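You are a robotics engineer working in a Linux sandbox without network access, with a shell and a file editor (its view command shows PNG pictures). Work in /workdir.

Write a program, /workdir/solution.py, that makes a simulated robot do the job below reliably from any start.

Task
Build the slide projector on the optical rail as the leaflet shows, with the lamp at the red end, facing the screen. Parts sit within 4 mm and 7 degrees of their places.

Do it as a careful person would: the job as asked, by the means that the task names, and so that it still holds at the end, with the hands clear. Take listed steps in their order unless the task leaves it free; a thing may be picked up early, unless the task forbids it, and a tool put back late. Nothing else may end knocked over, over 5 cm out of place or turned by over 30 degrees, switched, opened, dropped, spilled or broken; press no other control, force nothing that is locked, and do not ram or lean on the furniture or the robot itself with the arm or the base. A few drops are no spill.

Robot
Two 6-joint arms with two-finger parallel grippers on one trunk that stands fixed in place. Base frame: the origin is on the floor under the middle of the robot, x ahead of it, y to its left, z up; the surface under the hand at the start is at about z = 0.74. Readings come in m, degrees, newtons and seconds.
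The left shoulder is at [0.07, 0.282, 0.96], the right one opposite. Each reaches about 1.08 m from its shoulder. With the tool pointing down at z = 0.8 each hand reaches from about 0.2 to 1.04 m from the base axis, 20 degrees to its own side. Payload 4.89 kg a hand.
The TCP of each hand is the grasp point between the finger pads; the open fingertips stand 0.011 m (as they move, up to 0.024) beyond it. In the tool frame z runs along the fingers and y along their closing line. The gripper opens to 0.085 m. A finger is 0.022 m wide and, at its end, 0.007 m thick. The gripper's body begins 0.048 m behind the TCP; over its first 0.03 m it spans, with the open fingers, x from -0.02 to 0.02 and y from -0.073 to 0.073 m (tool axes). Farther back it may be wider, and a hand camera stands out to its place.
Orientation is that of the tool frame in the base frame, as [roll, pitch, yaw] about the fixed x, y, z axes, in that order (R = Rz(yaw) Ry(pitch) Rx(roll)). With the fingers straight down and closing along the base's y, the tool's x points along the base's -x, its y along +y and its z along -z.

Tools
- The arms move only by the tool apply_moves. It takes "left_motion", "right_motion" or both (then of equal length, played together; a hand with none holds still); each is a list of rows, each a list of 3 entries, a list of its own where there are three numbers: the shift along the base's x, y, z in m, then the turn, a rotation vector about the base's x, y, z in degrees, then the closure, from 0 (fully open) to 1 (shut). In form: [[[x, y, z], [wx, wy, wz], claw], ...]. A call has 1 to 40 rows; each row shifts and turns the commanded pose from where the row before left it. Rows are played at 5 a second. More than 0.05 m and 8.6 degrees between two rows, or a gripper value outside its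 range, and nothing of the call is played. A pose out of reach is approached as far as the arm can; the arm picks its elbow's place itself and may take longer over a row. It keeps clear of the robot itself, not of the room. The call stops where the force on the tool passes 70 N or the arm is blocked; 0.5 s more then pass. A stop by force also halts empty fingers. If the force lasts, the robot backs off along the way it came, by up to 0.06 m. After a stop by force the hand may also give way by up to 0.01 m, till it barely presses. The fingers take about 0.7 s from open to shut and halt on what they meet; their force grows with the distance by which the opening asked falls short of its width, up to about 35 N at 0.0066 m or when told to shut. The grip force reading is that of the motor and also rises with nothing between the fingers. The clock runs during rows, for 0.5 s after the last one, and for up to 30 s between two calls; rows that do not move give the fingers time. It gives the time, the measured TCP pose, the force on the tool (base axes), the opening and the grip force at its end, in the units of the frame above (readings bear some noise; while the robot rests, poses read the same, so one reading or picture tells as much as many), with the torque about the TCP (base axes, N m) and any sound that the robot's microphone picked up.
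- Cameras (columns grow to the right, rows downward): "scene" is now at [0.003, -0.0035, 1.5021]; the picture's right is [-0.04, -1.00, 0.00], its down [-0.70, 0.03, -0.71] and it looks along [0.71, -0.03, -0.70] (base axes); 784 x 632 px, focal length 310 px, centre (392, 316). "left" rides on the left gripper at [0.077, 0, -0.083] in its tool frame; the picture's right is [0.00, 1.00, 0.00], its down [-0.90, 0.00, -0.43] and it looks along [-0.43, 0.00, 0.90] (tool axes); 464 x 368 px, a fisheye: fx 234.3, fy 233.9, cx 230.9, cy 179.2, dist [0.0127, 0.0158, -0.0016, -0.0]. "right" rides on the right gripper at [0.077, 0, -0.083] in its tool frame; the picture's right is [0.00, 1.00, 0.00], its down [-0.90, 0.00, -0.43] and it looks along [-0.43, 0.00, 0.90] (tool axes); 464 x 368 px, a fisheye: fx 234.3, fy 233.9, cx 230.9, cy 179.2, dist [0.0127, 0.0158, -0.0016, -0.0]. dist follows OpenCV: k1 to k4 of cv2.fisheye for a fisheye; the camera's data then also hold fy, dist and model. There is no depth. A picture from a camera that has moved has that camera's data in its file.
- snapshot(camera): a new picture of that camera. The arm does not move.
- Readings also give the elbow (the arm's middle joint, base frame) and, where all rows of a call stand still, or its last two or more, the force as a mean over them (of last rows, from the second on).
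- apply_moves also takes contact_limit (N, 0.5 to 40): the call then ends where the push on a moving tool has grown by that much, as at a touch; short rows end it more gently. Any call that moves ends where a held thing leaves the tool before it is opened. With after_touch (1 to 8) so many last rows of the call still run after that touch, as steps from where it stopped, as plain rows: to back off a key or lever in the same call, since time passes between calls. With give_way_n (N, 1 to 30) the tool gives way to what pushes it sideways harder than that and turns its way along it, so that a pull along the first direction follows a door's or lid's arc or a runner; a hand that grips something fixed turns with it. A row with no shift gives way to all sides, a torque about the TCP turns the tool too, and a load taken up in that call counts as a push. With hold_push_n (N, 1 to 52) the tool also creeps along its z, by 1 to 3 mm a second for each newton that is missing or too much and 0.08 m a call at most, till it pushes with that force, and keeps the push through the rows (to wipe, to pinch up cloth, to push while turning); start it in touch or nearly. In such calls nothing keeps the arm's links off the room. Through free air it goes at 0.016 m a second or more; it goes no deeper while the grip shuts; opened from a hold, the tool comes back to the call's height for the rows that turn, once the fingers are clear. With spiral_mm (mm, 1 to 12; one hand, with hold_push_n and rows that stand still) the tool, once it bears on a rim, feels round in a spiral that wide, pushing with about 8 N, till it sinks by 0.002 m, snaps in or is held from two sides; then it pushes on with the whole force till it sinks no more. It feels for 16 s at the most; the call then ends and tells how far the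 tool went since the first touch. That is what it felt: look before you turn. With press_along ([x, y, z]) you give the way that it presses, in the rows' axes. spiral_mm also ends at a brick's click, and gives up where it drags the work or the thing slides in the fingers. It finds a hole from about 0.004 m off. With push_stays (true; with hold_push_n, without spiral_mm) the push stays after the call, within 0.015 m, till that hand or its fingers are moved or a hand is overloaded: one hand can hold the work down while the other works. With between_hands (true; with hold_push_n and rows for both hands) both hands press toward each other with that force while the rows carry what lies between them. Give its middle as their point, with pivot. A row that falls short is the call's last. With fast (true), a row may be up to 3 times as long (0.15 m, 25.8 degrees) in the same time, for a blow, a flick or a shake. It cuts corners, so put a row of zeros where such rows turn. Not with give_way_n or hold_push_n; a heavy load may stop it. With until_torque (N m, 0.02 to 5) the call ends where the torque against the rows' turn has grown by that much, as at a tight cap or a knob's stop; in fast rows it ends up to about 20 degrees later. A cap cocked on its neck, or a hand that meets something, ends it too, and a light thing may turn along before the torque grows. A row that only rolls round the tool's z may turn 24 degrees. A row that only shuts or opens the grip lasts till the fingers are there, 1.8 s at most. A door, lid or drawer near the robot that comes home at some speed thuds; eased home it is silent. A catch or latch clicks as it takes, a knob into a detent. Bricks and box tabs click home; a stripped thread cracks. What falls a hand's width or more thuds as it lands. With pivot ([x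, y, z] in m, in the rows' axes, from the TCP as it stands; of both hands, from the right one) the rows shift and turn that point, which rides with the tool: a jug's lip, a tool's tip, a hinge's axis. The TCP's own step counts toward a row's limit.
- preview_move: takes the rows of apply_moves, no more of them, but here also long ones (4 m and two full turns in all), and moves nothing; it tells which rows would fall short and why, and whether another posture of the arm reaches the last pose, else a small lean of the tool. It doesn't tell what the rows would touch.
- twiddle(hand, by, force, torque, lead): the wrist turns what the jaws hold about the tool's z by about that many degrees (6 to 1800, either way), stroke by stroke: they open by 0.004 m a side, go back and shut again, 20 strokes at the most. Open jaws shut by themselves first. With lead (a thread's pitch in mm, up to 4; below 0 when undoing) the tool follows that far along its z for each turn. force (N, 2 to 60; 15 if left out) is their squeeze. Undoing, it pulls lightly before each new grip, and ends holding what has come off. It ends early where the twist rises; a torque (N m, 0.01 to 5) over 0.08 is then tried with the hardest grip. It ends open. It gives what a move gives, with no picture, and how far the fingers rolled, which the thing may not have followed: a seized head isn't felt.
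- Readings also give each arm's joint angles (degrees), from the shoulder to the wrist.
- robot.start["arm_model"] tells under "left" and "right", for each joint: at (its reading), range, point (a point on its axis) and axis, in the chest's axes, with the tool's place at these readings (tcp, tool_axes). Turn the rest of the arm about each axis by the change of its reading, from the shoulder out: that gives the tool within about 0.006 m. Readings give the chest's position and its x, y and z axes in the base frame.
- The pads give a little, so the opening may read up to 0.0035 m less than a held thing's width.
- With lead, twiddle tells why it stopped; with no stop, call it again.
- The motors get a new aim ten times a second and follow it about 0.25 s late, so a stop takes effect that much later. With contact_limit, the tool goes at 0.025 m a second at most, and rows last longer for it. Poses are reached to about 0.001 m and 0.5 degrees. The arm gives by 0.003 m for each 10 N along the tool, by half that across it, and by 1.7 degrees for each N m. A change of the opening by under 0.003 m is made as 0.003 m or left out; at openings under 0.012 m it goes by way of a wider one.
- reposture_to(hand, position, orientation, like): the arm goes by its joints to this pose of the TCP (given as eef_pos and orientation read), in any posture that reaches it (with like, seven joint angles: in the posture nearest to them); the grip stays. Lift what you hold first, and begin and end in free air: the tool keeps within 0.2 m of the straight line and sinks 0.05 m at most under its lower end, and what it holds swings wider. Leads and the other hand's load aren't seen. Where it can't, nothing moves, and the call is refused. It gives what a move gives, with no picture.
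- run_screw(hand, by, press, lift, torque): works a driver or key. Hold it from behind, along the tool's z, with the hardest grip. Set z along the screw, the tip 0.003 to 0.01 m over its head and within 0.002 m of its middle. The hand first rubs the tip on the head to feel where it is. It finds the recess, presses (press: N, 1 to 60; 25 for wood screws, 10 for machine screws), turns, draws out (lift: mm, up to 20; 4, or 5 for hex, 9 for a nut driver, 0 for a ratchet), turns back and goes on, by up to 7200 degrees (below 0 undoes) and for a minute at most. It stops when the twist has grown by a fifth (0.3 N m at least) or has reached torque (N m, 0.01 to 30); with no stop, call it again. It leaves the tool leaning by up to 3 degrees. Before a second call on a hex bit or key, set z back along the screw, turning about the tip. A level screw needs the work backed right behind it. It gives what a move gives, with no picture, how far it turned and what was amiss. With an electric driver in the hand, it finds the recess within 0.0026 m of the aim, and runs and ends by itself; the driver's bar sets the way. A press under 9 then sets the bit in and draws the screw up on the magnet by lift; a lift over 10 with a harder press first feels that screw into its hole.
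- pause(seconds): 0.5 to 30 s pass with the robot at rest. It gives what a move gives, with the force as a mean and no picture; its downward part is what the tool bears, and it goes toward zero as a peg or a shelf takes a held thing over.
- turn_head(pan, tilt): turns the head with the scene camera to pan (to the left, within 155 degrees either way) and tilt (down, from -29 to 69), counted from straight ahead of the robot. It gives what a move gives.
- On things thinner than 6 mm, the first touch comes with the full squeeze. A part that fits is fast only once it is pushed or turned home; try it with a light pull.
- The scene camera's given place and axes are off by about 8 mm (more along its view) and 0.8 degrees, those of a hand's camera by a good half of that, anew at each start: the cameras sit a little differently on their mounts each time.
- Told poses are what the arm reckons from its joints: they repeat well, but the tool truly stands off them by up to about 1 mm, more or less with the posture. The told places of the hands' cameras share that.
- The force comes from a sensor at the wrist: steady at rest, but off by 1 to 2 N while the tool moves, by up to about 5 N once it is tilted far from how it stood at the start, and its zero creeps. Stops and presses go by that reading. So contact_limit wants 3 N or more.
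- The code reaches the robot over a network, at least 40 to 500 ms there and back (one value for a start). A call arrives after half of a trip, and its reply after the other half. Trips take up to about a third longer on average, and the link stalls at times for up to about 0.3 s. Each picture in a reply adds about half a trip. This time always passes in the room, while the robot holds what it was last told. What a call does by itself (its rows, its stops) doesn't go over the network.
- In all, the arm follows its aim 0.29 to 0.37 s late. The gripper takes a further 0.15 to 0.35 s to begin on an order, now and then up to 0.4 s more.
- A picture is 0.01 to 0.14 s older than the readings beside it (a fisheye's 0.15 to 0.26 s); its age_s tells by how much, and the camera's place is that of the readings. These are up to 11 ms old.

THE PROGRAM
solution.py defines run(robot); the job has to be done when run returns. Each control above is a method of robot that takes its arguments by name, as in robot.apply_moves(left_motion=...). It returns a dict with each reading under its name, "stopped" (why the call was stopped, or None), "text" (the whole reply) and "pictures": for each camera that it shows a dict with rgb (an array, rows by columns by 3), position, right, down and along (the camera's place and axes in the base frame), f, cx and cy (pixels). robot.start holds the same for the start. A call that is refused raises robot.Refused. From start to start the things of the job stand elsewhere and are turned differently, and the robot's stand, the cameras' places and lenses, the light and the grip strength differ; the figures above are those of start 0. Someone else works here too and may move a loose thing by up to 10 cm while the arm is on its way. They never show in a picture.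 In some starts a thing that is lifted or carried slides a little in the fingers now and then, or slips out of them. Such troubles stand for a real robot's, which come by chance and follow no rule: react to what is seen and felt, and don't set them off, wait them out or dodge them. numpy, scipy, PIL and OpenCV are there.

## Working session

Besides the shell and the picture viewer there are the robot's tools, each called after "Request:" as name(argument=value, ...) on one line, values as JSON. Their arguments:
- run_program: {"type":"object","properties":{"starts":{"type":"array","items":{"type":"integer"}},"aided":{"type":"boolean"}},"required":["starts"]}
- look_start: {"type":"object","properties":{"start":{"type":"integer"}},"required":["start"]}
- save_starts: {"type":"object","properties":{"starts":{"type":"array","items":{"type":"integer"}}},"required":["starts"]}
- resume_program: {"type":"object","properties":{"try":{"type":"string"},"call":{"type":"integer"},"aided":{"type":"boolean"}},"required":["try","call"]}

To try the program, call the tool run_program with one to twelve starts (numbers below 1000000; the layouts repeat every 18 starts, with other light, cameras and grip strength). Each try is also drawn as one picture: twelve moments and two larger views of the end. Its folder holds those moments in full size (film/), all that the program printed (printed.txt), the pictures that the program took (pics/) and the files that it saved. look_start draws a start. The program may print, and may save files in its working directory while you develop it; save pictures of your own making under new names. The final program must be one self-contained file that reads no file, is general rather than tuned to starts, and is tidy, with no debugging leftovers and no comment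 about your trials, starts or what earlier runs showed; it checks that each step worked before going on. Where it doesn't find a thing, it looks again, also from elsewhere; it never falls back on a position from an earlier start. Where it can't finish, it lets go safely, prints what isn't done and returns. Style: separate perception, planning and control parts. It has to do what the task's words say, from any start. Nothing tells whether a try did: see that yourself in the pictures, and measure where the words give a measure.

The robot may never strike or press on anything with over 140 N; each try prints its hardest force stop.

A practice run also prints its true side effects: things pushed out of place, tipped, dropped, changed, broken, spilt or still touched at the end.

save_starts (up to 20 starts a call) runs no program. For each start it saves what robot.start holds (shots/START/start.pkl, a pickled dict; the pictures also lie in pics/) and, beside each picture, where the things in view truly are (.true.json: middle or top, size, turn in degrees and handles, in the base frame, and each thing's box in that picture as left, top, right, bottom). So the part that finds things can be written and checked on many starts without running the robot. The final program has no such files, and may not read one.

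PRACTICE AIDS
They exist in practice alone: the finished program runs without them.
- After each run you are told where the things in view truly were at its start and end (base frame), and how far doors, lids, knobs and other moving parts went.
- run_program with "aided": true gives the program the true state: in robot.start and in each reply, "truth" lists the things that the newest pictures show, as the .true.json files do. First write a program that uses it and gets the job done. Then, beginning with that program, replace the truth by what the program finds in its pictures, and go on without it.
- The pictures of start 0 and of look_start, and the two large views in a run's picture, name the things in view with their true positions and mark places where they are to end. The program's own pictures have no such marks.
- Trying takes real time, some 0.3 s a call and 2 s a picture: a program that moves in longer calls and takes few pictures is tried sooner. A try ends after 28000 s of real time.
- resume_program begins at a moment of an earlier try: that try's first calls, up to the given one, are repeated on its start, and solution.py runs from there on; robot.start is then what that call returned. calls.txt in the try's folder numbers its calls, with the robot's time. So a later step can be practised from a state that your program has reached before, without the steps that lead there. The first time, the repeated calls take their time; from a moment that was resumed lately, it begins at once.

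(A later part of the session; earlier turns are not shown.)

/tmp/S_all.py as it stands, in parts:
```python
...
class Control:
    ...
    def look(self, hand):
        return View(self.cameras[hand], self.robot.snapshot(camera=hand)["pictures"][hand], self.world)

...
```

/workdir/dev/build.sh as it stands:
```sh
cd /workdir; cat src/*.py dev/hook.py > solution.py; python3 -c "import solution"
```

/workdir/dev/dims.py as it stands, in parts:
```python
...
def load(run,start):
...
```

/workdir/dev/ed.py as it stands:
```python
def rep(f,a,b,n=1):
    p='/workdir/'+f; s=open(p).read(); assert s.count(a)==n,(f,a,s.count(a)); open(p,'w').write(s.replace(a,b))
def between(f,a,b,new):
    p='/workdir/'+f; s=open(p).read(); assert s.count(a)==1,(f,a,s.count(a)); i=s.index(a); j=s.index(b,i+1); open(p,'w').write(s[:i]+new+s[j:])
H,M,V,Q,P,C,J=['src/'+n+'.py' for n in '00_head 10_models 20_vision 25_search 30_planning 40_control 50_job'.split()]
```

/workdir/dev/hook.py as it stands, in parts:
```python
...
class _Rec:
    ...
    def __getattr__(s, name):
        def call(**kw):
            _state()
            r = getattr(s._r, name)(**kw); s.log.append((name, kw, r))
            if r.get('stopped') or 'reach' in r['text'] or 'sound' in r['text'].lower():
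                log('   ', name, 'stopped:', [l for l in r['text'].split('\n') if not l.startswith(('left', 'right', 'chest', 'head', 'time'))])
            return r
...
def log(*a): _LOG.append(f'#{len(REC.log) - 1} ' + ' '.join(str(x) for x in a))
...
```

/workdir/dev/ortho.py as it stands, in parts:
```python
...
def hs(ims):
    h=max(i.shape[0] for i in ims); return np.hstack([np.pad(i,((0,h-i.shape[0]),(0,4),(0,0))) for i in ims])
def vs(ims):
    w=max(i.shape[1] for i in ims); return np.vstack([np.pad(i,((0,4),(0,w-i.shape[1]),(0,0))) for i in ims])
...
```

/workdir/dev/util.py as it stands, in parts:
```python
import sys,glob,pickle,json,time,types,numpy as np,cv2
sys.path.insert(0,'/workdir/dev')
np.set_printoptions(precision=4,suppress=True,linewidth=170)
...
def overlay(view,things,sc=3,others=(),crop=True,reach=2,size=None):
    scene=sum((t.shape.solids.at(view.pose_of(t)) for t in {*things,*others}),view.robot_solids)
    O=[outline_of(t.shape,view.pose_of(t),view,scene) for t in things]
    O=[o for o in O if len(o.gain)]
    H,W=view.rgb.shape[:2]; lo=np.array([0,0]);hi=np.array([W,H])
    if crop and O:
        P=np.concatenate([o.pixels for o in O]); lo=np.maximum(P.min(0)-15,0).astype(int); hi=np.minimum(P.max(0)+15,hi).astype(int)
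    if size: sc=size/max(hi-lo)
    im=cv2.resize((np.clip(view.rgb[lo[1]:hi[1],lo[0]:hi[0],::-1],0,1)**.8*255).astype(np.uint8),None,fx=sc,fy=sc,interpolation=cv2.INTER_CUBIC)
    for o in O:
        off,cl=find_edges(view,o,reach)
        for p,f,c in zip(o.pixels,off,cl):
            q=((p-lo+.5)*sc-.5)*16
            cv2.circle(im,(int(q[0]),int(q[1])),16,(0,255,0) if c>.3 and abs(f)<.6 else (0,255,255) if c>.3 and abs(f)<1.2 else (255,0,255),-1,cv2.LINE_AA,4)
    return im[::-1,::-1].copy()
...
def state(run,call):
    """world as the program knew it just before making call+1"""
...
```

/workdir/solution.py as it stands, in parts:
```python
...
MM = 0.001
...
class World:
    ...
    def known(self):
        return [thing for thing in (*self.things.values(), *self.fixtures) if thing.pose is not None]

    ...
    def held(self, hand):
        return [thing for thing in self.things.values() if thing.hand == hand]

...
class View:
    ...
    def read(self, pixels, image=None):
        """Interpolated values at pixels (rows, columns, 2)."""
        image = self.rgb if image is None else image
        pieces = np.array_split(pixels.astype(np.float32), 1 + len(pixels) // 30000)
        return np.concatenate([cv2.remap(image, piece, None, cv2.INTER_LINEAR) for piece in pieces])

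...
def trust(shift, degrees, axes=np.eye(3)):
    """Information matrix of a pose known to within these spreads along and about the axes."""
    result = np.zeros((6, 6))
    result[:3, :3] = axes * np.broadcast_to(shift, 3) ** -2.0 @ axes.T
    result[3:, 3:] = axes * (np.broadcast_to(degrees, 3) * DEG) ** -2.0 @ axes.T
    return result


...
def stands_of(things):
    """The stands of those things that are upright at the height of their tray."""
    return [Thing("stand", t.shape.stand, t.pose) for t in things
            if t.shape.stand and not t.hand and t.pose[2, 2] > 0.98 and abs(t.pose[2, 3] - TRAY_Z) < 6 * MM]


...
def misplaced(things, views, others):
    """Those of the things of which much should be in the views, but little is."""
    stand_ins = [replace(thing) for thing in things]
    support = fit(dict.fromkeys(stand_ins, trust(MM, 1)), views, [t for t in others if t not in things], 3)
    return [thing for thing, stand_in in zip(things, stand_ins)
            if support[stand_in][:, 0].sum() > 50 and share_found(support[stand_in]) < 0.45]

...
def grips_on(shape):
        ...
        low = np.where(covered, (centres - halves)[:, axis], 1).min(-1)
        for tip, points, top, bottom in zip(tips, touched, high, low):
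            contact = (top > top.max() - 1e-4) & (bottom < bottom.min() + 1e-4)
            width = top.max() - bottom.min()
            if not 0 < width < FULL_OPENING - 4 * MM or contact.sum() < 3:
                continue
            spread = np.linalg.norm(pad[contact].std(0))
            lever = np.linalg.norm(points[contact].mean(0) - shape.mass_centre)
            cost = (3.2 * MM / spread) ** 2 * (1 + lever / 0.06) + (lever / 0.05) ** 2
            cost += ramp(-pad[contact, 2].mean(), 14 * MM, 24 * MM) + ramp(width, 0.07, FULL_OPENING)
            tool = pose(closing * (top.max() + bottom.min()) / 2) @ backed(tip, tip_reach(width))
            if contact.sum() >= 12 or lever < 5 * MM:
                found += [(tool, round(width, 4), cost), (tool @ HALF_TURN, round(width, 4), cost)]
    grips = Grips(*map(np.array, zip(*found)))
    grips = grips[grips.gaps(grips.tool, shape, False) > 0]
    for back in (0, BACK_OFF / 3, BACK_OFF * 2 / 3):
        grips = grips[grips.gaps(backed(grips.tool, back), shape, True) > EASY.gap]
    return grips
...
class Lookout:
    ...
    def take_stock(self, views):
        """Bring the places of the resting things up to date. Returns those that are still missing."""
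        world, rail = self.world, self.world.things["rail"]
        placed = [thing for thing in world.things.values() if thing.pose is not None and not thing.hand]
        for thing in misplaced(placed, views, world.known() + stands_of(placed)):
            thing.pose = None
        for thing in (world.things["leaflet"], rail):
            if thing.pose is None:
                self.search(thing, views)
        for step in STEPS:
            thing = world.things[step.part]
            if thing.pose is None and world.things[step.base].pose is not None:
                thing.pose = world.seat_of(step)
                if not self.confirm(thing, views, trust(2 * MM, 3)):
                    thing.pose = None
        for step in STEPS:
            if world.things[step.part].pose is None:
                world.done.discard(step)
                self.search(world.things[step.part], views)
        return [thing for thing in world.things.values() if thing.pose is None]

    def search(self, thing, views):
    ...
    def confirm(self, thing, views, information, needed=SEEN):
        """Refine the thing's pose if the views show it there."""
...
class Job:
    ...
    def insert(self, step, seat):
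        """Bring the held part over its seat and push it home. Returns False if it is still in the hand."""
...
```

```bash
cd /workdir && cat > /tmp/e.py <<'EOF'
import sys; sys.path.insert(0,'/workdir/dev')
from ed import *
rep(P,'''            cost = (3.2 * MM / spread) ** 2 * (1 + lever / 0.06) + (lever / 0.05) ** 2
''','''            weakness = (3 * MM / spread) ** 2 * (1 + lever / 0.06)
            cost = weakness + weakness ** 2 / 2 + (lever / 0.05) ** 2
''')
rep(J,'''        for thing in misplaced(placed, views, world.known() + stands_of(placed)):
            thing.pose = None
''','''        for thing in placed:
            self.confirm(thing, views, trust(3 * MM, 3))
        for thing in misplaced(placed, views, world.known() + stands_of(placed)):
            thing.pose = None
''')
rep('dev/hook.py','''            r = getattr(s._r, name)(**kw); s.log''','''            r = _maybe_drop(s._r, name, kw) or getattr(s._r, name)(**kw); s.log''')
open('/workdir/dev/hook.py','a').write('''
_DROPS = []
def _maybe_drop(robot, name, kw):
    if not DROP or name != 'apply_moves' or len(_DROPS) >= 4: return None
    h = 'left' if 'left_motion' in kw else 'right'; rows = kw[h + '_motion']; held = JOB.world.held(h); rng = np.random.default_rng()
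    if not held or len(rows) < 7 or rng.uniform() > DROP * len(rows) or _DROPS.count(held[0].name) >= 1: return None
    k = rng.integers(1, len(rows) - 3); c = float(max(0, 1 - (held[0].width + .014) / .085)); _DROPS.append(held[0].name)
    z = [[0, 0, 0], [0, 0, 0]]
    robot.apply_moves(**{**kw, h + '_motion': (rows[:k] + [r[:2] + [c] for r in rows[k:k + 3]] + [z + [c]] * 3)[:40]})
    r = robot.apply_moves(**{h + '_motion': [z + [1.0]] * 4}); log('INJECT', held[0].name, r[h + '_eef_pos'], r[h + '_opening'])
    r = dict(r); r['stopped'] = f'({h} hand): the held thing left the tool' if r[h + '_opening'] < .001 else 'injected'
    return r
''')
open('/workdir/dev/build.sh','w').write('''#!/bin/sh
cd /workdir; (cat src/*.py dev/hook.py; echo "DROP = ${1:-0}") > solution.py; python3 -c "import ast;ast.parse(open('solution.py').read())"
''')
open('/workdir/dev/sum.py','w').write('''import sys,glob,re
for d in sorted(glob.glob(f'/workdir/runs/{sys.argv[1]}*'),key=lambda d:int(d.split('start')[1])):
    L=open(d+'/log.txt').read().split('\\n'); print('--',d.split('/')[-1])
    for l in L:
        m=re.search(r'err (inspect|held|seated) .*?\\[(.*?)\\]',l)
        big=m and max(abs(float(x)) for x in m.group(2).split())>2.3
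        c=re.search(r'confirm .*\\] ([\\d.]+) \\[',l)
        if 'SETBACK' in l or 'INJECT' in l or big or ('stopped:' in l and 'as was asked' not in l): print('  ',re.sub(r' +',' ',l)[:150])
''')
EOF
python3 /tmp/e.py && (python3 dev/plan_test.py "range(9)" > /tmp/a.txt 2>&1 & python3 dev/plan_test.py "range(9,18)" > /tmp/b.txt 2>&1; wait; cat /tmp/a.txt /tmp/b.txt | grep -v NOROUTE | cut -c1-220); sh dev/build.sh
```

```text
[2814, 2558, 2558, 2560, 3200, 3200, 3200] 2.9340174198150635
0 | L46/50/0.9 | L60/10/0.4 | L60/20/0.5 | L80/40/1.8 | R4/0/0.7 | R50/10/1.1 | R4/40/0.8 2s
1 | L46/60/1.3 | L60/10/0.4 | L60/30/0.6 | L80/40/1.7 | R4/0/0.7 | R50/10/1.0 | L4/30/0.7 2s
2 | L40/10/0.9 R46/70/0.3 L46/40/1.2 | L60/30/0.5 | L60/10/0.5 | L4/0/0.8 | L4/60/2.1 R50/120/0.3 L50/40/1.3 | R50/10/1.6 L50/90/0.3 R4/60/2.3 | L4/40/0.9 10s
3 | L40/10/0.3 | L60/10/0.5 | L60/10/2.8 R60/110/0.2 L60/30/1.6 | L4/20/1.8 R4/50/0.9 | R4/10/0.8 | R50/40/2.3 | R4/20/0.5 4s
4 | L46/20/0.5 | L60/10/0.4 | L60/10/0.4 | L4/0/0.8 | L50/40/2.5 | R50/30/1.4 | L4/40/0.9 2s
5 | L46/30/0.7 | L60/10/0.4 | L60/10/0.4 | L4/0/0.8 | R50/20/1.2 | R50/10/1.0 | R4/0/0.5 2s
6 | L46/0/0.3 | L60/10/0.3 | L60/10/0.3 | L80/30/1.2 | R4/0/0.7 | R4/0/0.5 | R4/10/0.5 2s
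7 | L40/10/0.3 | L60/20/0.5 | L60/30/1.7 | L4/20/1.6 R4/50/0.9 | R4/10/0.7 | R50/40/1.6 | R4/20/0.6 3s
8 | L46/70/1.1 R46/10/0.3 | L60/10/0.4 | L60/20/2.2 | L80/50/2.6 | R4/10/0.7 | R50/10/1.1 | R4/10/0.4 3s
[2814, 2558, 2558, 2560, 3200, 3200, 3200] 2.938570261001587
9 | L40/10/0.3 | L60/10/0.4 | L60/10/0.4 | L4/0/0.7 | R50/30/1.5 | R50/20/1.1 | R4/0/0.5 2s
10 | L52/40/0.9 | L60/10/0.3 | L60/10/0.4 | L80/40/1.2 | R4/10/0.7 | R50/30/1.3 | R4/30/0.7 2s
11 | L40/0/0.3 | L60/10/0.3 | L60/10/0.3 | L80/30/1.1 | R4/0/0.7 | R50/10/1.1 | R4/10/0.5 2s
12 | L46/70/0.9 R40/50/1.1 | L60/30/0.5 | L60/10/1.0 | L4/0/0.8 | L50/40/2.6 | L4/50/2.5 | R4/30/0.6 3s
13 | L46/90/0.2 R40/0/0.3 | R60/10/0.3 | L60/30/0.6 | R80/40/1.2 | R4/0/0.7 | R4/20/0.7 | R4/10/0.5 3s
14 | L40/0/0.3 | L60/10/0.3 | L60/10/0.3 | L80/30/1.1 | R4/0/0.7 | R50/10/1.1 | R4/20/0.5 2s
15 | L40/0/0.3 | L60/10/0.3 | L60/10/0.3 | L80/30/1.1 | R4/0/0.7 | R50/10/1.1 | L4/20/0.6 2s
16 | L46/30/0.6 | L60/10/0.3 | L60/10/0.3 | L4/0/0.8 | R50/40/1.4 | R50/20/1.1 | R4/10/0.5 2s
17 | L52/90/0.4 R46/40/0.5 | L60/10/0.4 | L60/10/0.4 
 
 | L4/0/0.7 | R50/40/1.5 | R50/20/1.2 | R4/10/0.5 4s
```

Request:
run_program(starts=[20,22,23,24,25,26,28,30,31,35], aided=true)

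```text
start 20: the program ran to its end; ended at 990 s after 344 calls; force stops 0; side effects: none; picture: runs/012_start20/film.png
truly, at the start (base frame, m): optical rail middle [0.92, 0.112, 0.766], turned 169.0 degrees; projector lamp middle [0.934, 0.323, 0.796], turned -88.0 degrees; slot holder middle [0.804, 0.319, 0.793], turned -88.0 degrees; slot holder middle [0.93, 0.425, 0.793], turned -88.0 degrees; projection screen middle [0.8, 0.419, 0.807], turned -88.0 degrees; colour filter middle [0.839, -0.244, 0.776], turned -91.0 degrees; arrow slide middle [0.838, -0.309, 0.776], turned -91.0 degrees; mounted lens middle [0.84, -0.179, 0.776], turned -91.0 degrees; empty can middle [0.46, -0.61, 0.957], turned 180.0 degrees; empty can middle [0.545, -0.61, 0.957], turned 180.0 degrees; optics post tray middle [0.872, 0.372, 0.753], turned -88.0 degrees
truly, at the end (base frame, m): optical rail middle [0.92, 0.112, 0.766], turned 169.0 degrees; projector lamp middle [1.041, 0.089, 0.815], turned 170.0 degrees; slot holder middle [0.876, 0.12, 0.812], turned 169.0 degrees; slot holder middle [0.955, 0.105, 0.812], turned 169.0 degrees; projection screen middle [0.788, 0.137, 0.826], turned 169.0 degrees; colour filter middle [1.022, 0.093, 0.851], turned 170.0 degrees; arrow slide middle [0.955, 0.105, 0.851], turned 169.0 degrees; mounted lens middle [0.877, 0.12, 0.851], turned 169.0 degrees; empty can middle [0.46, -0.61, 0.957], turned 180.0 degrees; empty can middle [0.545, -0.61, 0.957], turned 180.0 degrees
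truly, parts that move: sandwich press switch turns from -7 (shut) to 7 (open) degrees: -7 at the start, -7 to -7 on the way, -7 at the end; black player clock key slides from 0 (shut) to 3 (open) mm: -0 at the start, -0 to -0 on the way, -0 at the end; clock reset key slides from 0 (shut) to 3 (open) mm: -0 at the start, -0 to -0 on the way, -0 at the end
The projector is built.
calls 345 pics 110 cpu 30 time 990.0

start 22: the program ran to its end; ended at 716 s after 268 calls; force stops 0; side effects: none; picture: runs/012_start22/film.png
truly, at the start (base frame, m): optical rail middle [0.834, 0.125, 0.766], turned -159.0 degrees; projector lamp middle [0.879, 0.368, 0.796], turned -92.0 degrees; slot holder middle [0.749, 0.374, 0.793], turned -92.0 degrees; slot holder middle [0.882, 0.47, 0.793], turned -92.0 degrees; projection screen middle [0.752, 0.474, 0.807], turned -92.0 degrees; colour filter middle [0.777, -0.304, 0.776], turned -85.0 degrees; arrow slide middle [0.783, -0.369, 0.776], turned -85.0 degrees; mounted lens middle [0.772, -0.24, 0.776], turned -85.0 degrees; optics mount tray middle [0.817, -0.301, 0.751], turned -85.0 degrees; optics post tray middle [0.821, 0.422, 0.753], turned -92.0 degrees
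truly, at the end (base frame, m): optical rail middle [0.834, 0.125, 0.766], turned -159.0 degrees; projector lamp middle [0.949, 0.169, 0.815], turned -159.0 degrees; slot holder middle [0.867, 0.137, 0.812], turned -158.0 degrees; slot holder middle [0.792, 0.108, 0.812], turned -159.0 degrees; projection screen middle [0.708, 0.076, 0.826], turned -159.0 degrees; colour filter middle [0.931, 0.162, 0.851], turned 21.0 degrees; arrow slide middle [0.867, 0.138, 0.851], turned 22.0 degrees; mounted lens middle [0.792, 0.108, 0.851], turned -159.0 degrees; empty can middle [0.41, -0.61, 0.957], turned 180.0 degrees; empty can middle [0.495, -0.61, 0.957], turned 180.0 degrees
truly, parts that move: sandwich press switch turns from -7 (shut) to 7 (open) degrees: -7 at the start, -7 to -7 on the way, -7 at the end; black player clock key slides from 0 (shut) to 3 (open) mm: -0 at the start, -0 to -0 on the way, -0 at the end; clock reset key slides from 0 (shut) to 3 (open) mm: -0 at the start, -0 to -0 on the way, -0 at the end; white player clock key slides from 0 (shut) to 3 (open) mm: -0 at the start, -0 to -0 on the way, -0 at the end
The projector is built.
calls 269 pics 95 cpu 21 time 716.0

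start 23: the program ran to its end; ended at 864 s after 286 calls; force stops 0; side effects: none; picture: runs/012_start23/film.png
truly, at the start (base frame, m): optical rail middle [0.789, -0.046, 0.766], turned -170.0 degrees; projector lamp middle [0.848, 0.262, 0.796], turned -88.0 degrees; slot holder middle [0.718, 0.26, 0.793], turned -88.0 degrees; slot holder middle [0.846, 0.364, 0.793], turned -88.0 degrees; projection screen middle [0.716, 0.36, 0.807], turned -88.0 degrees; colour filter middle [0.748, -0.276, 0.776], turned -93.0 degrees; arrow slide middle [0.745, -0.341, 0.776], turned -93.0 degrees; mounted lens middle [0.751, -0.211, 0.776], turned -93.0 degrees; optics mount tray middle [0.788, -0.278, 0.751], turned -93.0 degrees; optics post tray middle [0.787, 0.312, 0.753], turned -88.0 degrees
truly, at the end (base frame, m): optical rail middle [0.789, -0.046, 0.766], turned -170.0 degrees; projector lamp middle [0.91, -0.024, 0.815], turned -170.0 degrees; slot holder middle [0.823, -0.04, 0.812], turned 10.0 degrees; slot holder middle [0.744, -0.054, 0.812], turned -170.0 degrees; projection screen middle [0.655, -0.069, 0.826], turned -170.0 degrees; colour filter middle [0.89, -0.028, 0.851], turned 11.0 degrees; arrow slide middle [0.823, -0.04, 0.851], turned 10.0 degrees; mounted lens middle [0.745, -0.053, 0.851], turned 10.0 degrees; empty can middle [0.445, -0.66, 0.957], turned 180.0 degrees; empty can middle [0.36, -0.66, 0.957], turned 180.0 degrees
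truly, parts that move: sandwich press switch turns from -7 (shut) to 7 (open) degrees: -7 at the start, -7 to -7 on the way, -7 at the end; black player clock key slides from 0 (shut) to 3 (open) mm: -0 at the start, -0 to -0 on the way, -0 at the end
Setback: the screen is no longer where it was
The projector is built.
calls 287 pics 104 cpu 23 time 863.6

start 24: the program ran to its end; ended at 1050 s after 405 calls; force stops 0; side effects: none; picture: runs/012_start24/film.png
truly, at the start (base frame, m): optical rail middle [0.788, -0.021, 0.766], turned -14.0 degrees; projector lamp middle [0.846, 0.2, 0.796], turned -91.0 degrees; slot holder middle [0.716, 0.204, 0.793], turned -91.0 degrees; slot holder middle [0.848, 0.302, 0.793], turned -91.0 degrees; projection screen middle [0.718, 0.304, 0.807], turned -91.0 degrees; colour filter middle [0.731, -0.469, 0.776], turned -83.0 degrees; arrow slide middle [0.739, -0.533, 0.776], turned -83.0 degrees; mounted lens middle [0.722, -0.404, 0.776], turned -83.0 degrees; optics mount tray middle [0.77, -0.464, 0.751], turned -83.0 degrees; optics post tray middle [0.787, 0.253, 0.753], turned -91.0 degrees
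truly, at the end (base frame, m): optical rail middle [0.788, -0.021, 0.766], turned -14.0 degrees; projector lamp middle [0.669, 0.009, 0.815], turned -15.0 degrees; slot holder middle [0.754, -0.012, 0.812], turned -15.0 degrees; slot holder middle [0.832, -0.032, 0.812], turned 166.0 degrees; projection screen middle [0.919, -0.055, 0.826], turned 166.0 degrees; colour filter middle [0.689, 0.004, 0.851], turned -15.0 degrees; arrow slide middle [1.021, -0.151, 0.775], turned -76.0 degrees; mounted lens middle [0.722, -0.407, 0.776], turned -83.0 degrees; empty can middle [0.445, -0.76, 0.957], turned 180.0 degrees; empty can middle [0.36, -0.76, 0.957], turned 180.0 degrees; white player clock key middle [0.445, 0.66, 0.786], slid to -0.0 (shut 0.0, open 0.003); clock reset key middle [0.5, 0.66, 0.783], slid to -0.0 (shut 0.0, open 0.003); black player clock key middle [0.555, 0.66, 0.786], slid to -0.0 (shut 0.0, open 0.003); chess clock middle [0.5, 0.66, 0.752], turned 180.0 degrees
truly, parts that move: white player clock key slides from 0 (shut) to 3 (open) mm: -0 at the start, -0 to -0 on the way, -0 at the end; clock reset key slides from 0 (shut) to 3 (open) mm: -0 at the start, -0 to -0 on the way, -0 at the end; black player clock key slides from 0 (shut) to 3 (open) mm: -0 at the start, -0 to -0 on the way, -0 at the end; sandwich press switch turns from -7 (shut) to 7 (open) degrees: -7 at the start, -7 to -7 on the way, -7 at the end
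Setback: the arrow slide slipped out of the fingers
Setback: the arrow slide is no longer where it was
Setback: the arrow slide is no longer where it was
Setback: the arrow slide is no longer where it was
Setback: the arrow slide is no longer where it was
Setback: the arrow slide is no longer where it was
Setback: the arrow slide is no longer where it was
Setback: the arrow slide is no longer where it was
Not done, not in place: arrow slide, lens
calls 406 pics 161 cpu 44 time 1049.9

start 25: the program ran to its end; ended at 739 s after 272 calls; force stops 0; side effects: none; picture: runs/012_start25/film.png
truly, at the start (base frame, m): optical rail middle [0.9, -0.051, 0.766], turned -46.0 degrees; projector lamp middle [0.93, 0.255, 0.796], turned -93.0 degrees; slot holder middle [0.8, 0.265, 0.793], turned -93.0 degrees; slot holder middle [0.935, 0.357, 0.793], turned -93.0 degrees; projection screen middle [0.806, 0.365, 0.807], turned -93.0 degrees; colour filter middle [0.843, -0.359, 0.776], turned -90.0 degrees; arrow slide middle [0.843, -0.424, 0.776], turned -90.0 degrees; mounted lens middle [0.844, -0.294, 0.776], turned -90.0 degrees; optics post tray middle [0.873, 0.311, 0.753], turned -93.0 degrees
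truly, at the end (base frame, m): optical rail middle [0.9, -0.051, 0.766], turned -46.0 degrees; projector lamp middle [0.815, 0.039, 0.815], turned -46.0 degrees; slot holder middle [0.931, -0.083, 0.812], turned 134.0 degrees; slot holder middle [0.875, -0.025, 0.812], turned 134.0 degrees; projection screen middle [0.993, -0.148, 0.826], turned -46.0 degrees; colour filter middle [0.829, 0.024, 0.851], turned -46.0 degrees; arrow slide middle [0.875, -0.026, 0.851], turned -46.0 degrees; mounted lens middle [0.932, -0.083, 0.851], turned -46.0 degrees; empty can middle [0.46, -0.71, 0.957], turned 180.0 degrees; empty can middle [0.545, -0.71, 0.957], turned 180.0 degrees; white player clock key middle [0.545, 0.71, 0.786], slid to -0.0 (shut 0.0, open 0.003)
truly, parts that move: white player clock key slides from 0 (shut) to 3 (open) mm: -0 at the start, -0 to -0 on the way, -0 at the end; black player clock key slides from 0 (shut) to 3 (open) mm: -0 at the start, -0 to -0 on the way, -0 at the end; clock reset key slides from 0 (shut) to 3 (open) mm: -0 at the start, -0 to -0 on the way, -0 at the end; sandwich press switch turns from -7 (shut) to 7 (open) degrees: -7 at the start, -7 to -7 on the way, -7 at the end
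The projector is built.
calls 273 pics 94 cpu 21 time 738.5

start 26: the program ran to its end; ended at 688 s after 251 calls; force stops 0; side effects: none; picture: runs/012_start26/film.png
truly, at the start (base frame, m): optical rail middle [0.846, -0.057, 0.766], turned -45.0 degrees; projector lamp middle [0.998, 0.186, 0.774], turned 131.0 degrees; slot holder middle [0.806, 0.21, 0.793], turned -90.0 degrees; slot holder middle [0.936, 0.309, 0.793], turned -90.0 degrees; projection screen middle [0.806, 0.31, 0.807], turned -90.0 degrees; colour filter middle [0.837, -0.386, 0.776], turned -91.0 degrees; arrow slide middle [0.836, -0.451, 0.776], turned -91.0 degrees; mounted lens middle [0.837, -0.321, 0.776], turned -91.0 degrees; optics post tray middle [0.876, 0.26, 0.753], turned -90.0 degrees
truly, at the end (base frame, m): optical rail middle [0.846, -0.057, 0.766], turned -45.0 degrees; projector lamp middle [0.998, 0.186, 0.774], turned 131.0 degrees; slot holder middle [0.806, 0.21, 0.793], turned -90.0 degrees; slot holder middle [0.936, 0.309, 0.793], turned -90.0 degrees; projection screen middle [0.806, 0.31, 0.807], turned -90.0 degrees; colour filter middle [0.837, -0.386, 0.776], turned -91.0 degrees; arrow slide middle [0.836, -0.451, 0.776], turned -91.0 degrees; mounted lens middle [0.837, -0.321, 0.776], turned -91.0 degrees; empty can middle [0.46, -0.76, 0.957], turned 180.0 degrees; empty can middle [0.545, -0.76, 0.957], turned 180.0 degrees; white player clock key middle [0.545, 0.66, 0.786], slid to -0.0 (shut 0.0, open 0.003); clock reset key middle [0.6, 0.66, 0.783], slid to -0.0 (shut 0.0, open 0.003)
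truly, parts that move: white player clock key slides from 0 (shut) to 3 (open) mm: -0 at the start, -0 to -0 on the way, -0 at the end; clock reset key slides from 0 (shut) to 3 (open) mm: -0 at the start, -0 to -0 on the way, -0 at the end; black player clock key slides from 0 (shut) to 3 (open) mm: -0 at the start, -0 to -0 on the way, -0 at the end
Setback: no grip leads the lamp to its seat
Setback: no grip leads the lamp to its seat
Setback: no grip leads the lamp to its seat
Setback: no grip leads the lamp to its seat
Setback: no grip leads the lamp to its seat
Setback: no grip leads the lamp to its seat
Setback: no grip leads the lamp to its seat
Setback: no grip leads the lamp to its seat
Not done, not in place: lamp, first holder, second holder, screen, colour filter, arrow slide, lens
calls 252 pics 110 cpu 28 time 687.9

start 28: the program ran to its end; ended at 693 s after 260 calls; force stops 0; side effects: none; picture: runs/012_start28/film.png
truly, at the start (base frame, m): optical rail middle [0.854, 0.062, 0.766], turned -23.0 degrees; projector lamp middle [0.926, 0.305, 0.775], turned -62.0 degrees; slot holder middle [0.761, 0.345, 0.793], turned -90.0 degrees; slot holder middle [0.891, 0.445, 0.793], turned -90.0 degrees; projection screen middle [0.761, 0.445, 0.807], turned -90.0 degrees; colour filter middle [0.769, -0.24, 0.776], turned -91.0 degrees; arrow slide middle [0.768, -0.305, 0.776], turned -91.0 degrees; mounted lens middle [0.77, -0.175, 0.776], turned -91.0 degrees; optics mount tray middle [0.809, -0.24, 0.751], turned -91.0 degrees; optics post tray middle [0.831, 0.395, 0.753], turned -90.0 degrees
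truly, at the end (base frame, m): optical rail middle [0.854, 0.062, 0.766], turned -23.0 degrees; projector lamp middle [0.74, 0.109, 0.815], turned -23.0 degrees; slot holder middle [0.895, 0.045, 0.812], turned 158.0 degrees; slot holder middle [0.822, 0.075, 0.812], turned 157.0 degrees; projection screen middle [0.978, 0.01, 0.826], turned 157.0 degrees; colour filter middle [0.758, 0.102, 0.851], turned -23.0 degrees; arrow slide middle [0.821, 0.075, 0.851], turned -23.0 degrees; mounted lens middle [0.895, 0.045, 0.851], turned -22.0 degrees; empty can middle [0.41, -0.61, 0.957], turned 180.0 degrees; empty can middle [0.495, -0.61, 0.957], turned 180.0 degrees
truly, parts that move: sandwich press switch turns from -7 (shut) to 7 (open) degrees: -7 at the start, -7 to -7 on the way, -7 at the end; black player clock key slides from 0 (shut) to 3 (open) mm: -0 at the start, -0 to -0 on the way, -0 at the end; clock reset key slides from 0 (shut) to 3 (open) mm: -0 at the start, -0 to -0 on the way, -0 at the end
The projector is built.
calls 261 pics 94 cpu 24 time 693.3

start 30: the program ran to its end; ended at 1111 s after 402 calls; force stops 0; side effects: none; picture: runs/012_start30/film.png
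truly, at the start (base frame, m): optical rail middle [0.904, 0.097, 0.766], turned 141.0 degrees; projector lamp middle [1.031, 0.408, 0.771], turned -175.0 degrees; slot holder middle [0.822, 0.382, 0.793], turned -89.0 degrees; slot holder middle [0.949, 0.484, 0.793], turned -89.0 degrees; projection screen middle [0.819, 0.481, 0.807], turned -89.0 degrees; colour filter middle [0.845, -0.183, 0.776], turned -93.0 degrees; arrow slide middle [0.841, -0.247, 0.776], turned -93.0 degrees; mounted lens middle [0.848, -0.118, 0.776], turned -93.0 degrees; optics mount tray middle [0.885, -0.185, 0.751], turned -93.0 degrees; optics post tray middle [0.89, 0.433, 0.753], turned -89.0 degrees
truly, at the end (base frame, m): optical rail middle [0.904, 0.098, 0.766], turned 141.0 degrees; projector lamp middle [1.0, 0.02, 0.815], turned 141.0 degrees; slot holder middle [0.869, 0.126, 0.812], turned 141.0 degrees; slot holder middle [0.931, 0.076, 0.812], turned 141.0 degrees; projection screen middle [0.8, 0.183, 0.826], turned -39.0 degrees; colour filter middle [0.985, 0.032, 0.851], turned -39.0 degrees; arrow slide middle [1.038, 0.198, 0.742], turned -13.0 degrees; mounted lens middle [0.848, -0.117, 0.776], turned -93.0 degrees; empty can middle [0.46, -0.56, 0.957], turned 180.0 degrees; empty can middle [0.545, -0.56, 0.957], turned 180.0 degrees
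truly, parts that move: sandwich press switch turns from -7 (shut) to 7 (open) degrees: -7 at the start, -7 to -7 on the way, -7 at the end; black player clock key slides from 0 (shut) to 3 (open) mm: -0 at the start, -0 to -0 on the way, -0 at the end; clock reset key slides from 0 (shut) to 3 (open) mm: -0 at the start, -0 to -0 on the way, -0 at the end
Setback: the right camera gets no view of the arrow slide
Setback: the right camera gets no view of the arrow slide
Setback: the arrow slide had to be put down
Setback: no grip leads the arrow slide to its seat
Setback: no grip leads the arrow slide to its seat
Setback: no grip leads the arrow slide to its seat
Setback: no grip leads the arrow slide to its seat
Setback: no grip leads the arrow slide to its seat
Not done, not in place: arrow slide, lens
calls 403 pics 153 cpu 40 time 1110.5

start 31: the program ran to its end; ended at 798 s after 265 calls; force stops 0; side effects: none; picture: runs/012_start31/film.png
truly, at the start (base frame, m): optical rail middle [0.797, -0.079, 0.766], turned 35.0 degrees; projector lamp middle [0.914, 0.216, 0.771], turned 172.0 degrees; slot holder middle [0.705, 0.199, 0.793], turned -90.0 degrees; slot holder middle [0.835, 0.299, 0.793], turned -90.0 degrees; projection screen middle [0.705, 0.299, 0.807], turned -90.0 degrees; colour filter middle [0.731, -0.38, 0.776], turned -94.0 degrees; arrow slide middle [0.727, -0.445, 0.776], turned -94.0 degrees; mounted lens middle [0.735, -0.316, 0.776], turned -94.0 degrees; white player clock key middle [0.445, 0.66, 0.786], slid to -0.0 (shut 0.0, open 0.003); clock reset key middle [0.5, 0.66, 0.783], slid to -0.0 (shut 0.0, open 0.003); black player clock key middle [0.555, 0.66, 0.786], slid to -0.0 (shut 0.0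, open 0.003); chess clock middle [0.5, 0.66, 0.752], turned 180.0 degrees; optics mount tray middle [0.771, -0.383, 0.751], turned -94.0 degrees
truly, at the end (base frame, m): optical rail middle [0.797, -0.079, 0.766], turned 35.0 degrees; projector lamp middle [0.697, -0.149, 0.815], turned 35.0 degrees; slot holder middle [0.769, -0.099, 0.812], turned -145.0 degrees; slot holder middle [0.835, -0.053, 0.812], turned -145.0 degrees; projection screen middle [0.908, -0.001, 0.826], turned -144.0 degrees; colour filter middle [0.713, -0.138, 0.851], turned -144.0 degrees; arrow slide middle [0.769, -0.098, 0.851], turned -145.0 degrees; mounted lens middle [0.835, -0.053, 0.851], turned -145.0 degrees; empty can middle [0.445, -0.76, 0.957], turned 180.0 degrees; empty can middle [0.36, -0.76, 0.957], turned 180.0 degrees; white player clock key middle [0.445, 0.66, 0.786], slid to -0.0 (shut 0.0, open 0.003); clock reset key middle [0.5, 0.66, 0.783], slid to -0.0 (shut 0.0, open 0.003); black player clock key middle [0.555, 0.66, 0.786], slid to -0.0 (shut 0.0, open 0.003); chess clock middle [0.5, 0.66, 0.752], turned 180.0 degrees
truly, parts that move: white player clock key slides from 0 (shut) to 3 (open) mm: -0 at the start, -0 to -0 on the way, -0 at the end; clock reset key slides from 0 (shut) to 3 (open) mm: -0 at the start, -0 to -0 on the way, -0 at the end; black player clock key slides from 0 (shut) to 3 (open) mm: -0 at the start, -0 to -0 on the way, -0 at the end; sandwich press switch turns from -7 (shut) to 7 (open) degrees: -7 at the start, -7 to -7 on the way, -7 at the end
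The projector is built.
calls 266 pics 95 cpu 24 time 798.0

start 35: the program ran to its end; ended at 1285 s after 466 calls; force stops 0; side effects: none; picture: runs/012_start35/film.png
truly, at the start (base frame, m): optical rail middle [0.79, 0.078, 0.766], turned -113.0 degrees; projector lamp middle [0.933, 0.289, 0.775], turned -62.0 degrees; slot holder middle [0.767, 0.342, 0.793], turned -89.0 degrees; slot holder middle [0.896, 0.443, 0.793], turned -89.0 degrees; projection screen middle [0.766, 0.442, 0.807], turned -89.0 degrees; colour filter middle [0.794, -0.249, 0.776], turned -92.0 degrees; arrow slide middle [0.792, -0.314, 0.776], turned -92.0 degrees; mounted lens middle [0.795, -0.184, 0.776], turned -92.0 degrees; optics mount tray middle [0.834, -0.25, 0.751], turned -92.0 degrees
truly, at the end (base frame, m): optical rail middle [0.79, 0.078, 0.766], turned -113.0 degrees; projector lamp middle [0.839, 0.191, 0.815], turned -113.0 degrees; slot holder middle [0.772, 0.037, 0.812], turned -113.0 degrees; slot holder middle [0.804, 0.11, 0.812], turned -114.0 degrees; projection screen middle [0.737, -0.046, 0.826], turned -113.0 degrees; colour filter middle [0.832, 0.173, 0.851], turned 67.0 degrees; arrow slide middle [0.804, 0.11, 0.851], turned 67.0 degrees; mounted lens middle [0.772, 0.037, 0.851], turned -113.0 degrees; empty can middle [0.41, -0.61, 0.957], turned 180.0 degrees; empty can middle [0.495, -0.61, 0.957], turned 180.0 degrees
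truly, parts that move: sandwich press switch turns from -7 (shut) to 7 (open) degrees: -7 at the start, -7 to -7 on the way, -7 at the end; black player clock key slides from 0 (shut) to 3 (open) mm: -0 at the start, -0 to -0 on the way, -0 at the end; clock reset key slides from 0 (shut) to 3 (open) mm: -0 at the start, -0 to -0 on the way, -0 at the end
Setback: the lamp slipped out of the fingers
Setback: the lamp slipped out of the fingers
Setback: the right camera gets no view of the lamp
Setback: the right camera gets no view of the lamp
Setback: the right camera gets no view of the lamp
Setback: the lamp had to be put down
Setback: the screen slipped out of the fingers
The projector is built.
calls 467 pics 169 cpu 44 time 1284.6
```

```bash
cd /workdir && python3 dev/sum.py 012 | uniq -f2 | cut -c1-140; sed -n '/===== arrow slide/,$p' runs/012_start24/log.txt | grep -v "confirm \(leaflet\|rail\|lamp\|first\|second\|screen\|colour\|lens\)" | head -24 | cut -c1-200; echo; grep -v "confirm \(rail\|first\|second\|screen\|colour\|lens\|arrow\)" runs/012_start26/log.txt | head -20 | cut -c1-200
```

```text
-- 012_start20
   #136 SETBACK the screen is no longer where it was
-- 012_start24
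   #200 apply_moves stopped: ['heard: thud, thud', 'stopped in row 17 (right hand): the held thing left the tool; the commanded pose is now 
   #200 SETBACK the arrow slide slipped out of the fingers
   #230 SETBACK the arrow slide is no longer where it was
-- 012_start25
   #47 SETBACK no grip leads the lamp to its seat
-- 012_start28
   #225 err inspect lens [-0.4 0.2 13.7] yaw -90.7 -91.0 tilt 0.4 0
-- 012_start30
   #225 SETBACK the right camera gets no view of the arrow slide
   #256 SETBACK the arrow slide had to be put down
   #285 SETBACK no grip leads the arrow slide to its seat
-- 012_start31
   #57 apply_moves stopped: ['stopped in row 5 (left hand): the held thing left the tool; the commanded pose is now the measured one']
   #57 SETBACK the lamp slipped out of the fingers
   #95 apply_moves stopped: ['heard: thud', 'stopped in row 32 (left hand): the held thing left the tool; the commanded pose is now the meas
   #95 SETBACK the lamp slipped out of the fingers
   #138 SETBACK the right camera gets no view of the lamp
   #184 SETBACK the lamp had to be put down
   #314 apply_moves stopped: ['stopped in row 9 (left hand): the held thing left the tool; the commanded pose is now the measured one']
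   #314 SETBACK the screen slipped out of the fingers
#188 ===== arrow slide
#192 confirm arrow slide [107. 104.] 0.89 [2.  1.2]
#192       err inspect arrow slide [ 0.1 -1.9  0.4] yaw 97.7 -83.0 tilt 2.8 0
#192 grip right 0.004 [ 0. -0. -1.] [0.     0.     0.0686] 0.4603847273108556 Slack(strain=1.0, gap=0.0018000000000000002)
#195 confirm arrow slide [54. 45.] 0.7 [0.1 0.3]
#198 grasp right 0.004 0.0039 [-1.0, 1.3, 0.2] 32.1
#200     apply_moves stopped: ['heard: thud, thud', 'stopped in row 17 (right hand): the held thing left the tool; the commanded pose is now the measured one']
#200 SETBACK the arrow slide slipped out of the fingers
#224 confirm arrow slide [355. 131.] 0.36 [ 4.9 12.2]
#224 search arrow slide 0.8559556786703602
#224       err search arrow slide [ 7.6  1.7 -2. ] yaw -76.6 -76.0 tilt 28.0 62
#224 ===== arrow slide
#230 confirm arrow slide [235. 124.] 0.51 [2.4 2.4]
#230 SETBACK the arrow slide is no longer where it was
#253 confirm arrow slide [345. 121.] 0.34 [ 4.  12.7]
#253 search arrow slide 0.8011049723756906
#253       err search arrow slide [ 7.9  2.1 -2.2] yaw -76.7 -76.0 tilt 28.1 62
#253 ===== arrow slide
#259 confirm arrow slide [231. 125.] 0.52 [2.6 3. ]
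#259 SETBACK the arrow slide is no longer where it was
#282 confirm arrow slide [324. 104.] 0.31 [ 4.  13.9]
#282 search arrow slide 0.8161559888579387
#282       err search arrow slide [ 8.   2.2 -2.6] yaw -76.4 -76.0 tilt 27.2 62
#282 ===== arrow slide

#26 confirm leaflet [736. 698.] 0.94 [11.4  0.6]
#26 confirm lamp [977. 133.] 0.13 [4.9 5.3]
#26 search lamp 0.8502949852507374
#26       err search lamp [ 1.4 -0.4 -0.6] yaw 132.2 131.0 tilt 89.3 89
#40 calibrated [array([5.5967, 2.277 , 6.7109]), array([3.8326, 1.8335, 6.4683])] [np.float64(0.98), np.float64(0.9), np.float64(0.94), np.float64(0.94), np.float64(0.96), np.float64(0.94), np.float64
#40       err first rail [-0.4 -0.5 -0.6] yaw -45.4 -45.0 tilt 0.1 0
#40       err first lamp [ 1.  -0.5 -0.3] yaw 106.0 131.0 tilt 89.3 89
#40       err first first holder [ 1.1  0.7 -0.4] yaw 89.6 -90.0 tilt 0.3 0
#40       err first second holder [ 0.4 -0.1 -0.2] yaw 89.7 -90.0 tilt 0.1 0
#40       err first screen [0.6 0.1 0.1] yaw -90.2 -90.0 tilt 0.1 0
#40       err first colour filter [-0.8  0.5 -1.7] yaw -90.5 -91.0 tilt 1.6 0
#40       err first arrow slide [ 0.1 -0.4  0.2] yaw -90.3 -91.0 tilt 0.9 0
#40       err first lens [ 0.2 -0.2 -1.2] yaw -91.0 -91.0 tilt 0.2 0
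#40 ===== lamp
#47 confirm lamp [444. 409.] 0.9 [0.8 0.6]
#47       err inspect lamp [0.3 0.  0.2] yaw 128.0 131.0 tilt 88.9 89
#47 SETBACK no grip leads the lamp to its seat
#70 confirm leaflet [739. 700.] 0.93 [0.7 0.1]
#70 confirm lamp [1193. 1076.] 0.89 [0.9 0.7]
#70 ===== lamp
```

View /workdir/runs/012_start24/film.png

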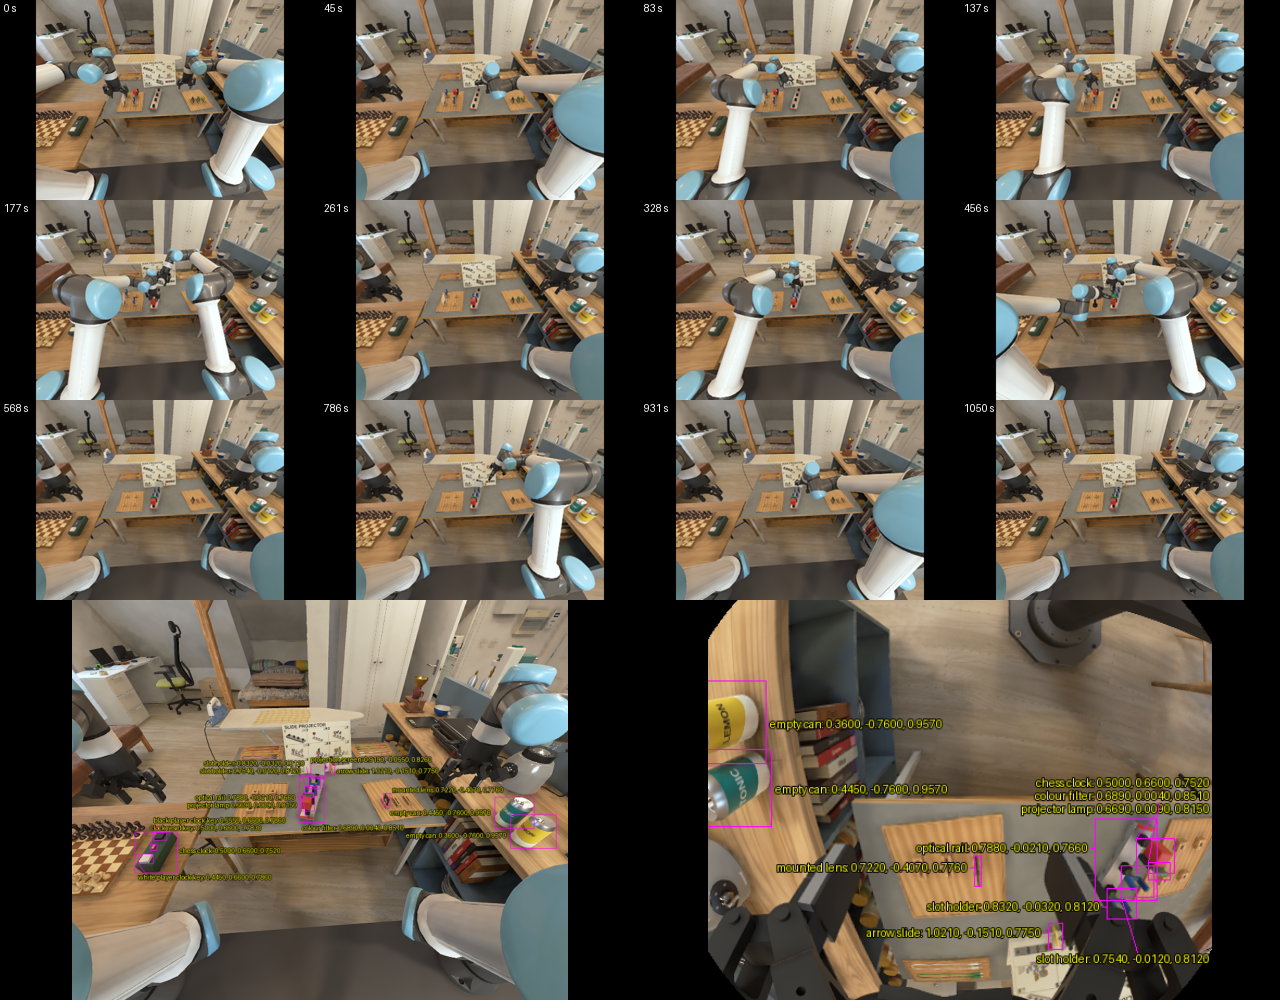

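```bash
cd /workdir && cat > dev/at.py <<'EOF'
from util import *
# at.py run name call [n views] [state call]
def at(run,name,call,n=3,sc=None,size=330,margin=None):
    L=pickle.load(open(f'/workdir/runs/{run}/rec.pkl','rb')); ks=[k for k in range(call+1) if L[k][0]=='snapshot'][-n:]
    w=state(run,call if sc is None else sc).world; V=[state(run,k-1).control.look(L[k][1]['camera']) for k in ks]
    return w,V
if __name__=='__main__':
    rows=[]
    for a in sys.argv[1:]:
        a=a.split(','); w,V=at(a[0],a[1],*map(int,a[2:]))
        rows.append(hs([overlay(v,[w.things[a[1]]],others=w.known(),size=330) for v in V]))
    cv2.imwrite('/workdir/v/a.png',vs(rows))
EOF
sed -i 's/P.min(0)-15/P.min(0)-30/; s/P.max(0)+15/P.max(0)+30/' dev/util.py
python3 dev/at.py "012_start24,arrow slide,230,3,229" "012_start28,lens,225,3" "012_start26,lamp,47,3"; sed -n '/===== lens/,$p' runs/012_start28/log.txt | head -12 | cut -c1-170; grep -n "lens" runs/012_start28/log.txt | head -4; sed -n '/===== screen/,/SETBACK/p' runs/012_start23/log.txt | head -8; python3 - <<'EOF'
import sys; sys.path.insert(0,'/workdir/dev')
from util import *
for c in (199,200): print(state('012_start24',c).world.tools['right'][:3,3])
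EOF
```

```text
#219 ===== lens
#225 confirm lens [264. 167.] 0.61 [1.8 2.5]
#225       err inspect lens [-0.4  0.2 13.7] yaw -90.7 -91.0 tilt 0.4 0
#225 grip right 0.004 [ 0.     0.5   -0.866] [ 0.     -0.0098  0.067 ] 0.6616970306574508 Slack(strain=1.0, gap=0.0018000000000000002)
#228 confirm lens [88. 36.] 0.37 [0.1 0.1]
#231 grasp right 0.004 0.004 [1.9, -1.6, -0.4] 22.3
#238 confirm second holder [180. 180.] 0.95 [0.4 0.1]
#238 held lens {'lens': [[74, 70], [60, 56]], 'second holder': [[107, 107], [72, 72]]} [ -7.3  -1.9 -11.4  -0.4   0.3  -0.1]
#238       err held lens [-1.1 -0.6 -0.1] yaw -23.3 -23.0 tilt 0.5 1
#238       err held second holder [-0.3 -0.6 -0. ] yaw -22.9 158.0 tilt 0.3 0
#241 confirm second holder [197. 191.] 0.92 [0.5 0.2]
#241 held lens {'lens': [[74, 74], [60, 53]], 'second holder': [[117, 112], [79, 78]]} [ 0.3  0.4 -0.4  0.2 -0.  -0.4]
8:#26 confirm lens [693. 526.] 0.75 [15.1  1.6]
20:#39       err first lens [-0.9  0.5 15.3] yaw -90.7 -91.0 tilt 2.4 0
133:#219 ===== lens
134:#225 confirm lens [264. 167.] 0.61 [1.8 2.5]
#129 ===== screen
#133 confirm screen [270. 262.] 0.94 [1.2 0.6]
#133       err inspect screen [-0.3  0.1 -1.6] yaw -88.5 -88.0 tilt 0.1 0
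#133 grip left 0.004 [ 0. -0. -1.] [0.     0.     0.1256] 0.7752188152653549 Slack(strain=1.0, gap=0.0018000000000000002)
#136 SETBACK the screen is no longer where it was
#160 ===== screen
#164 confirm screen [276. 263.] 0.92 [0.7 0.4]
#164       err inspect screen [-0.1  0.2 -0.9] yaw -88.8 -89.0 tilt 5.2 5
[ 0.7394 -0.5333  0.8538]
[ 0.7691 -0.2275  1.0351]
```

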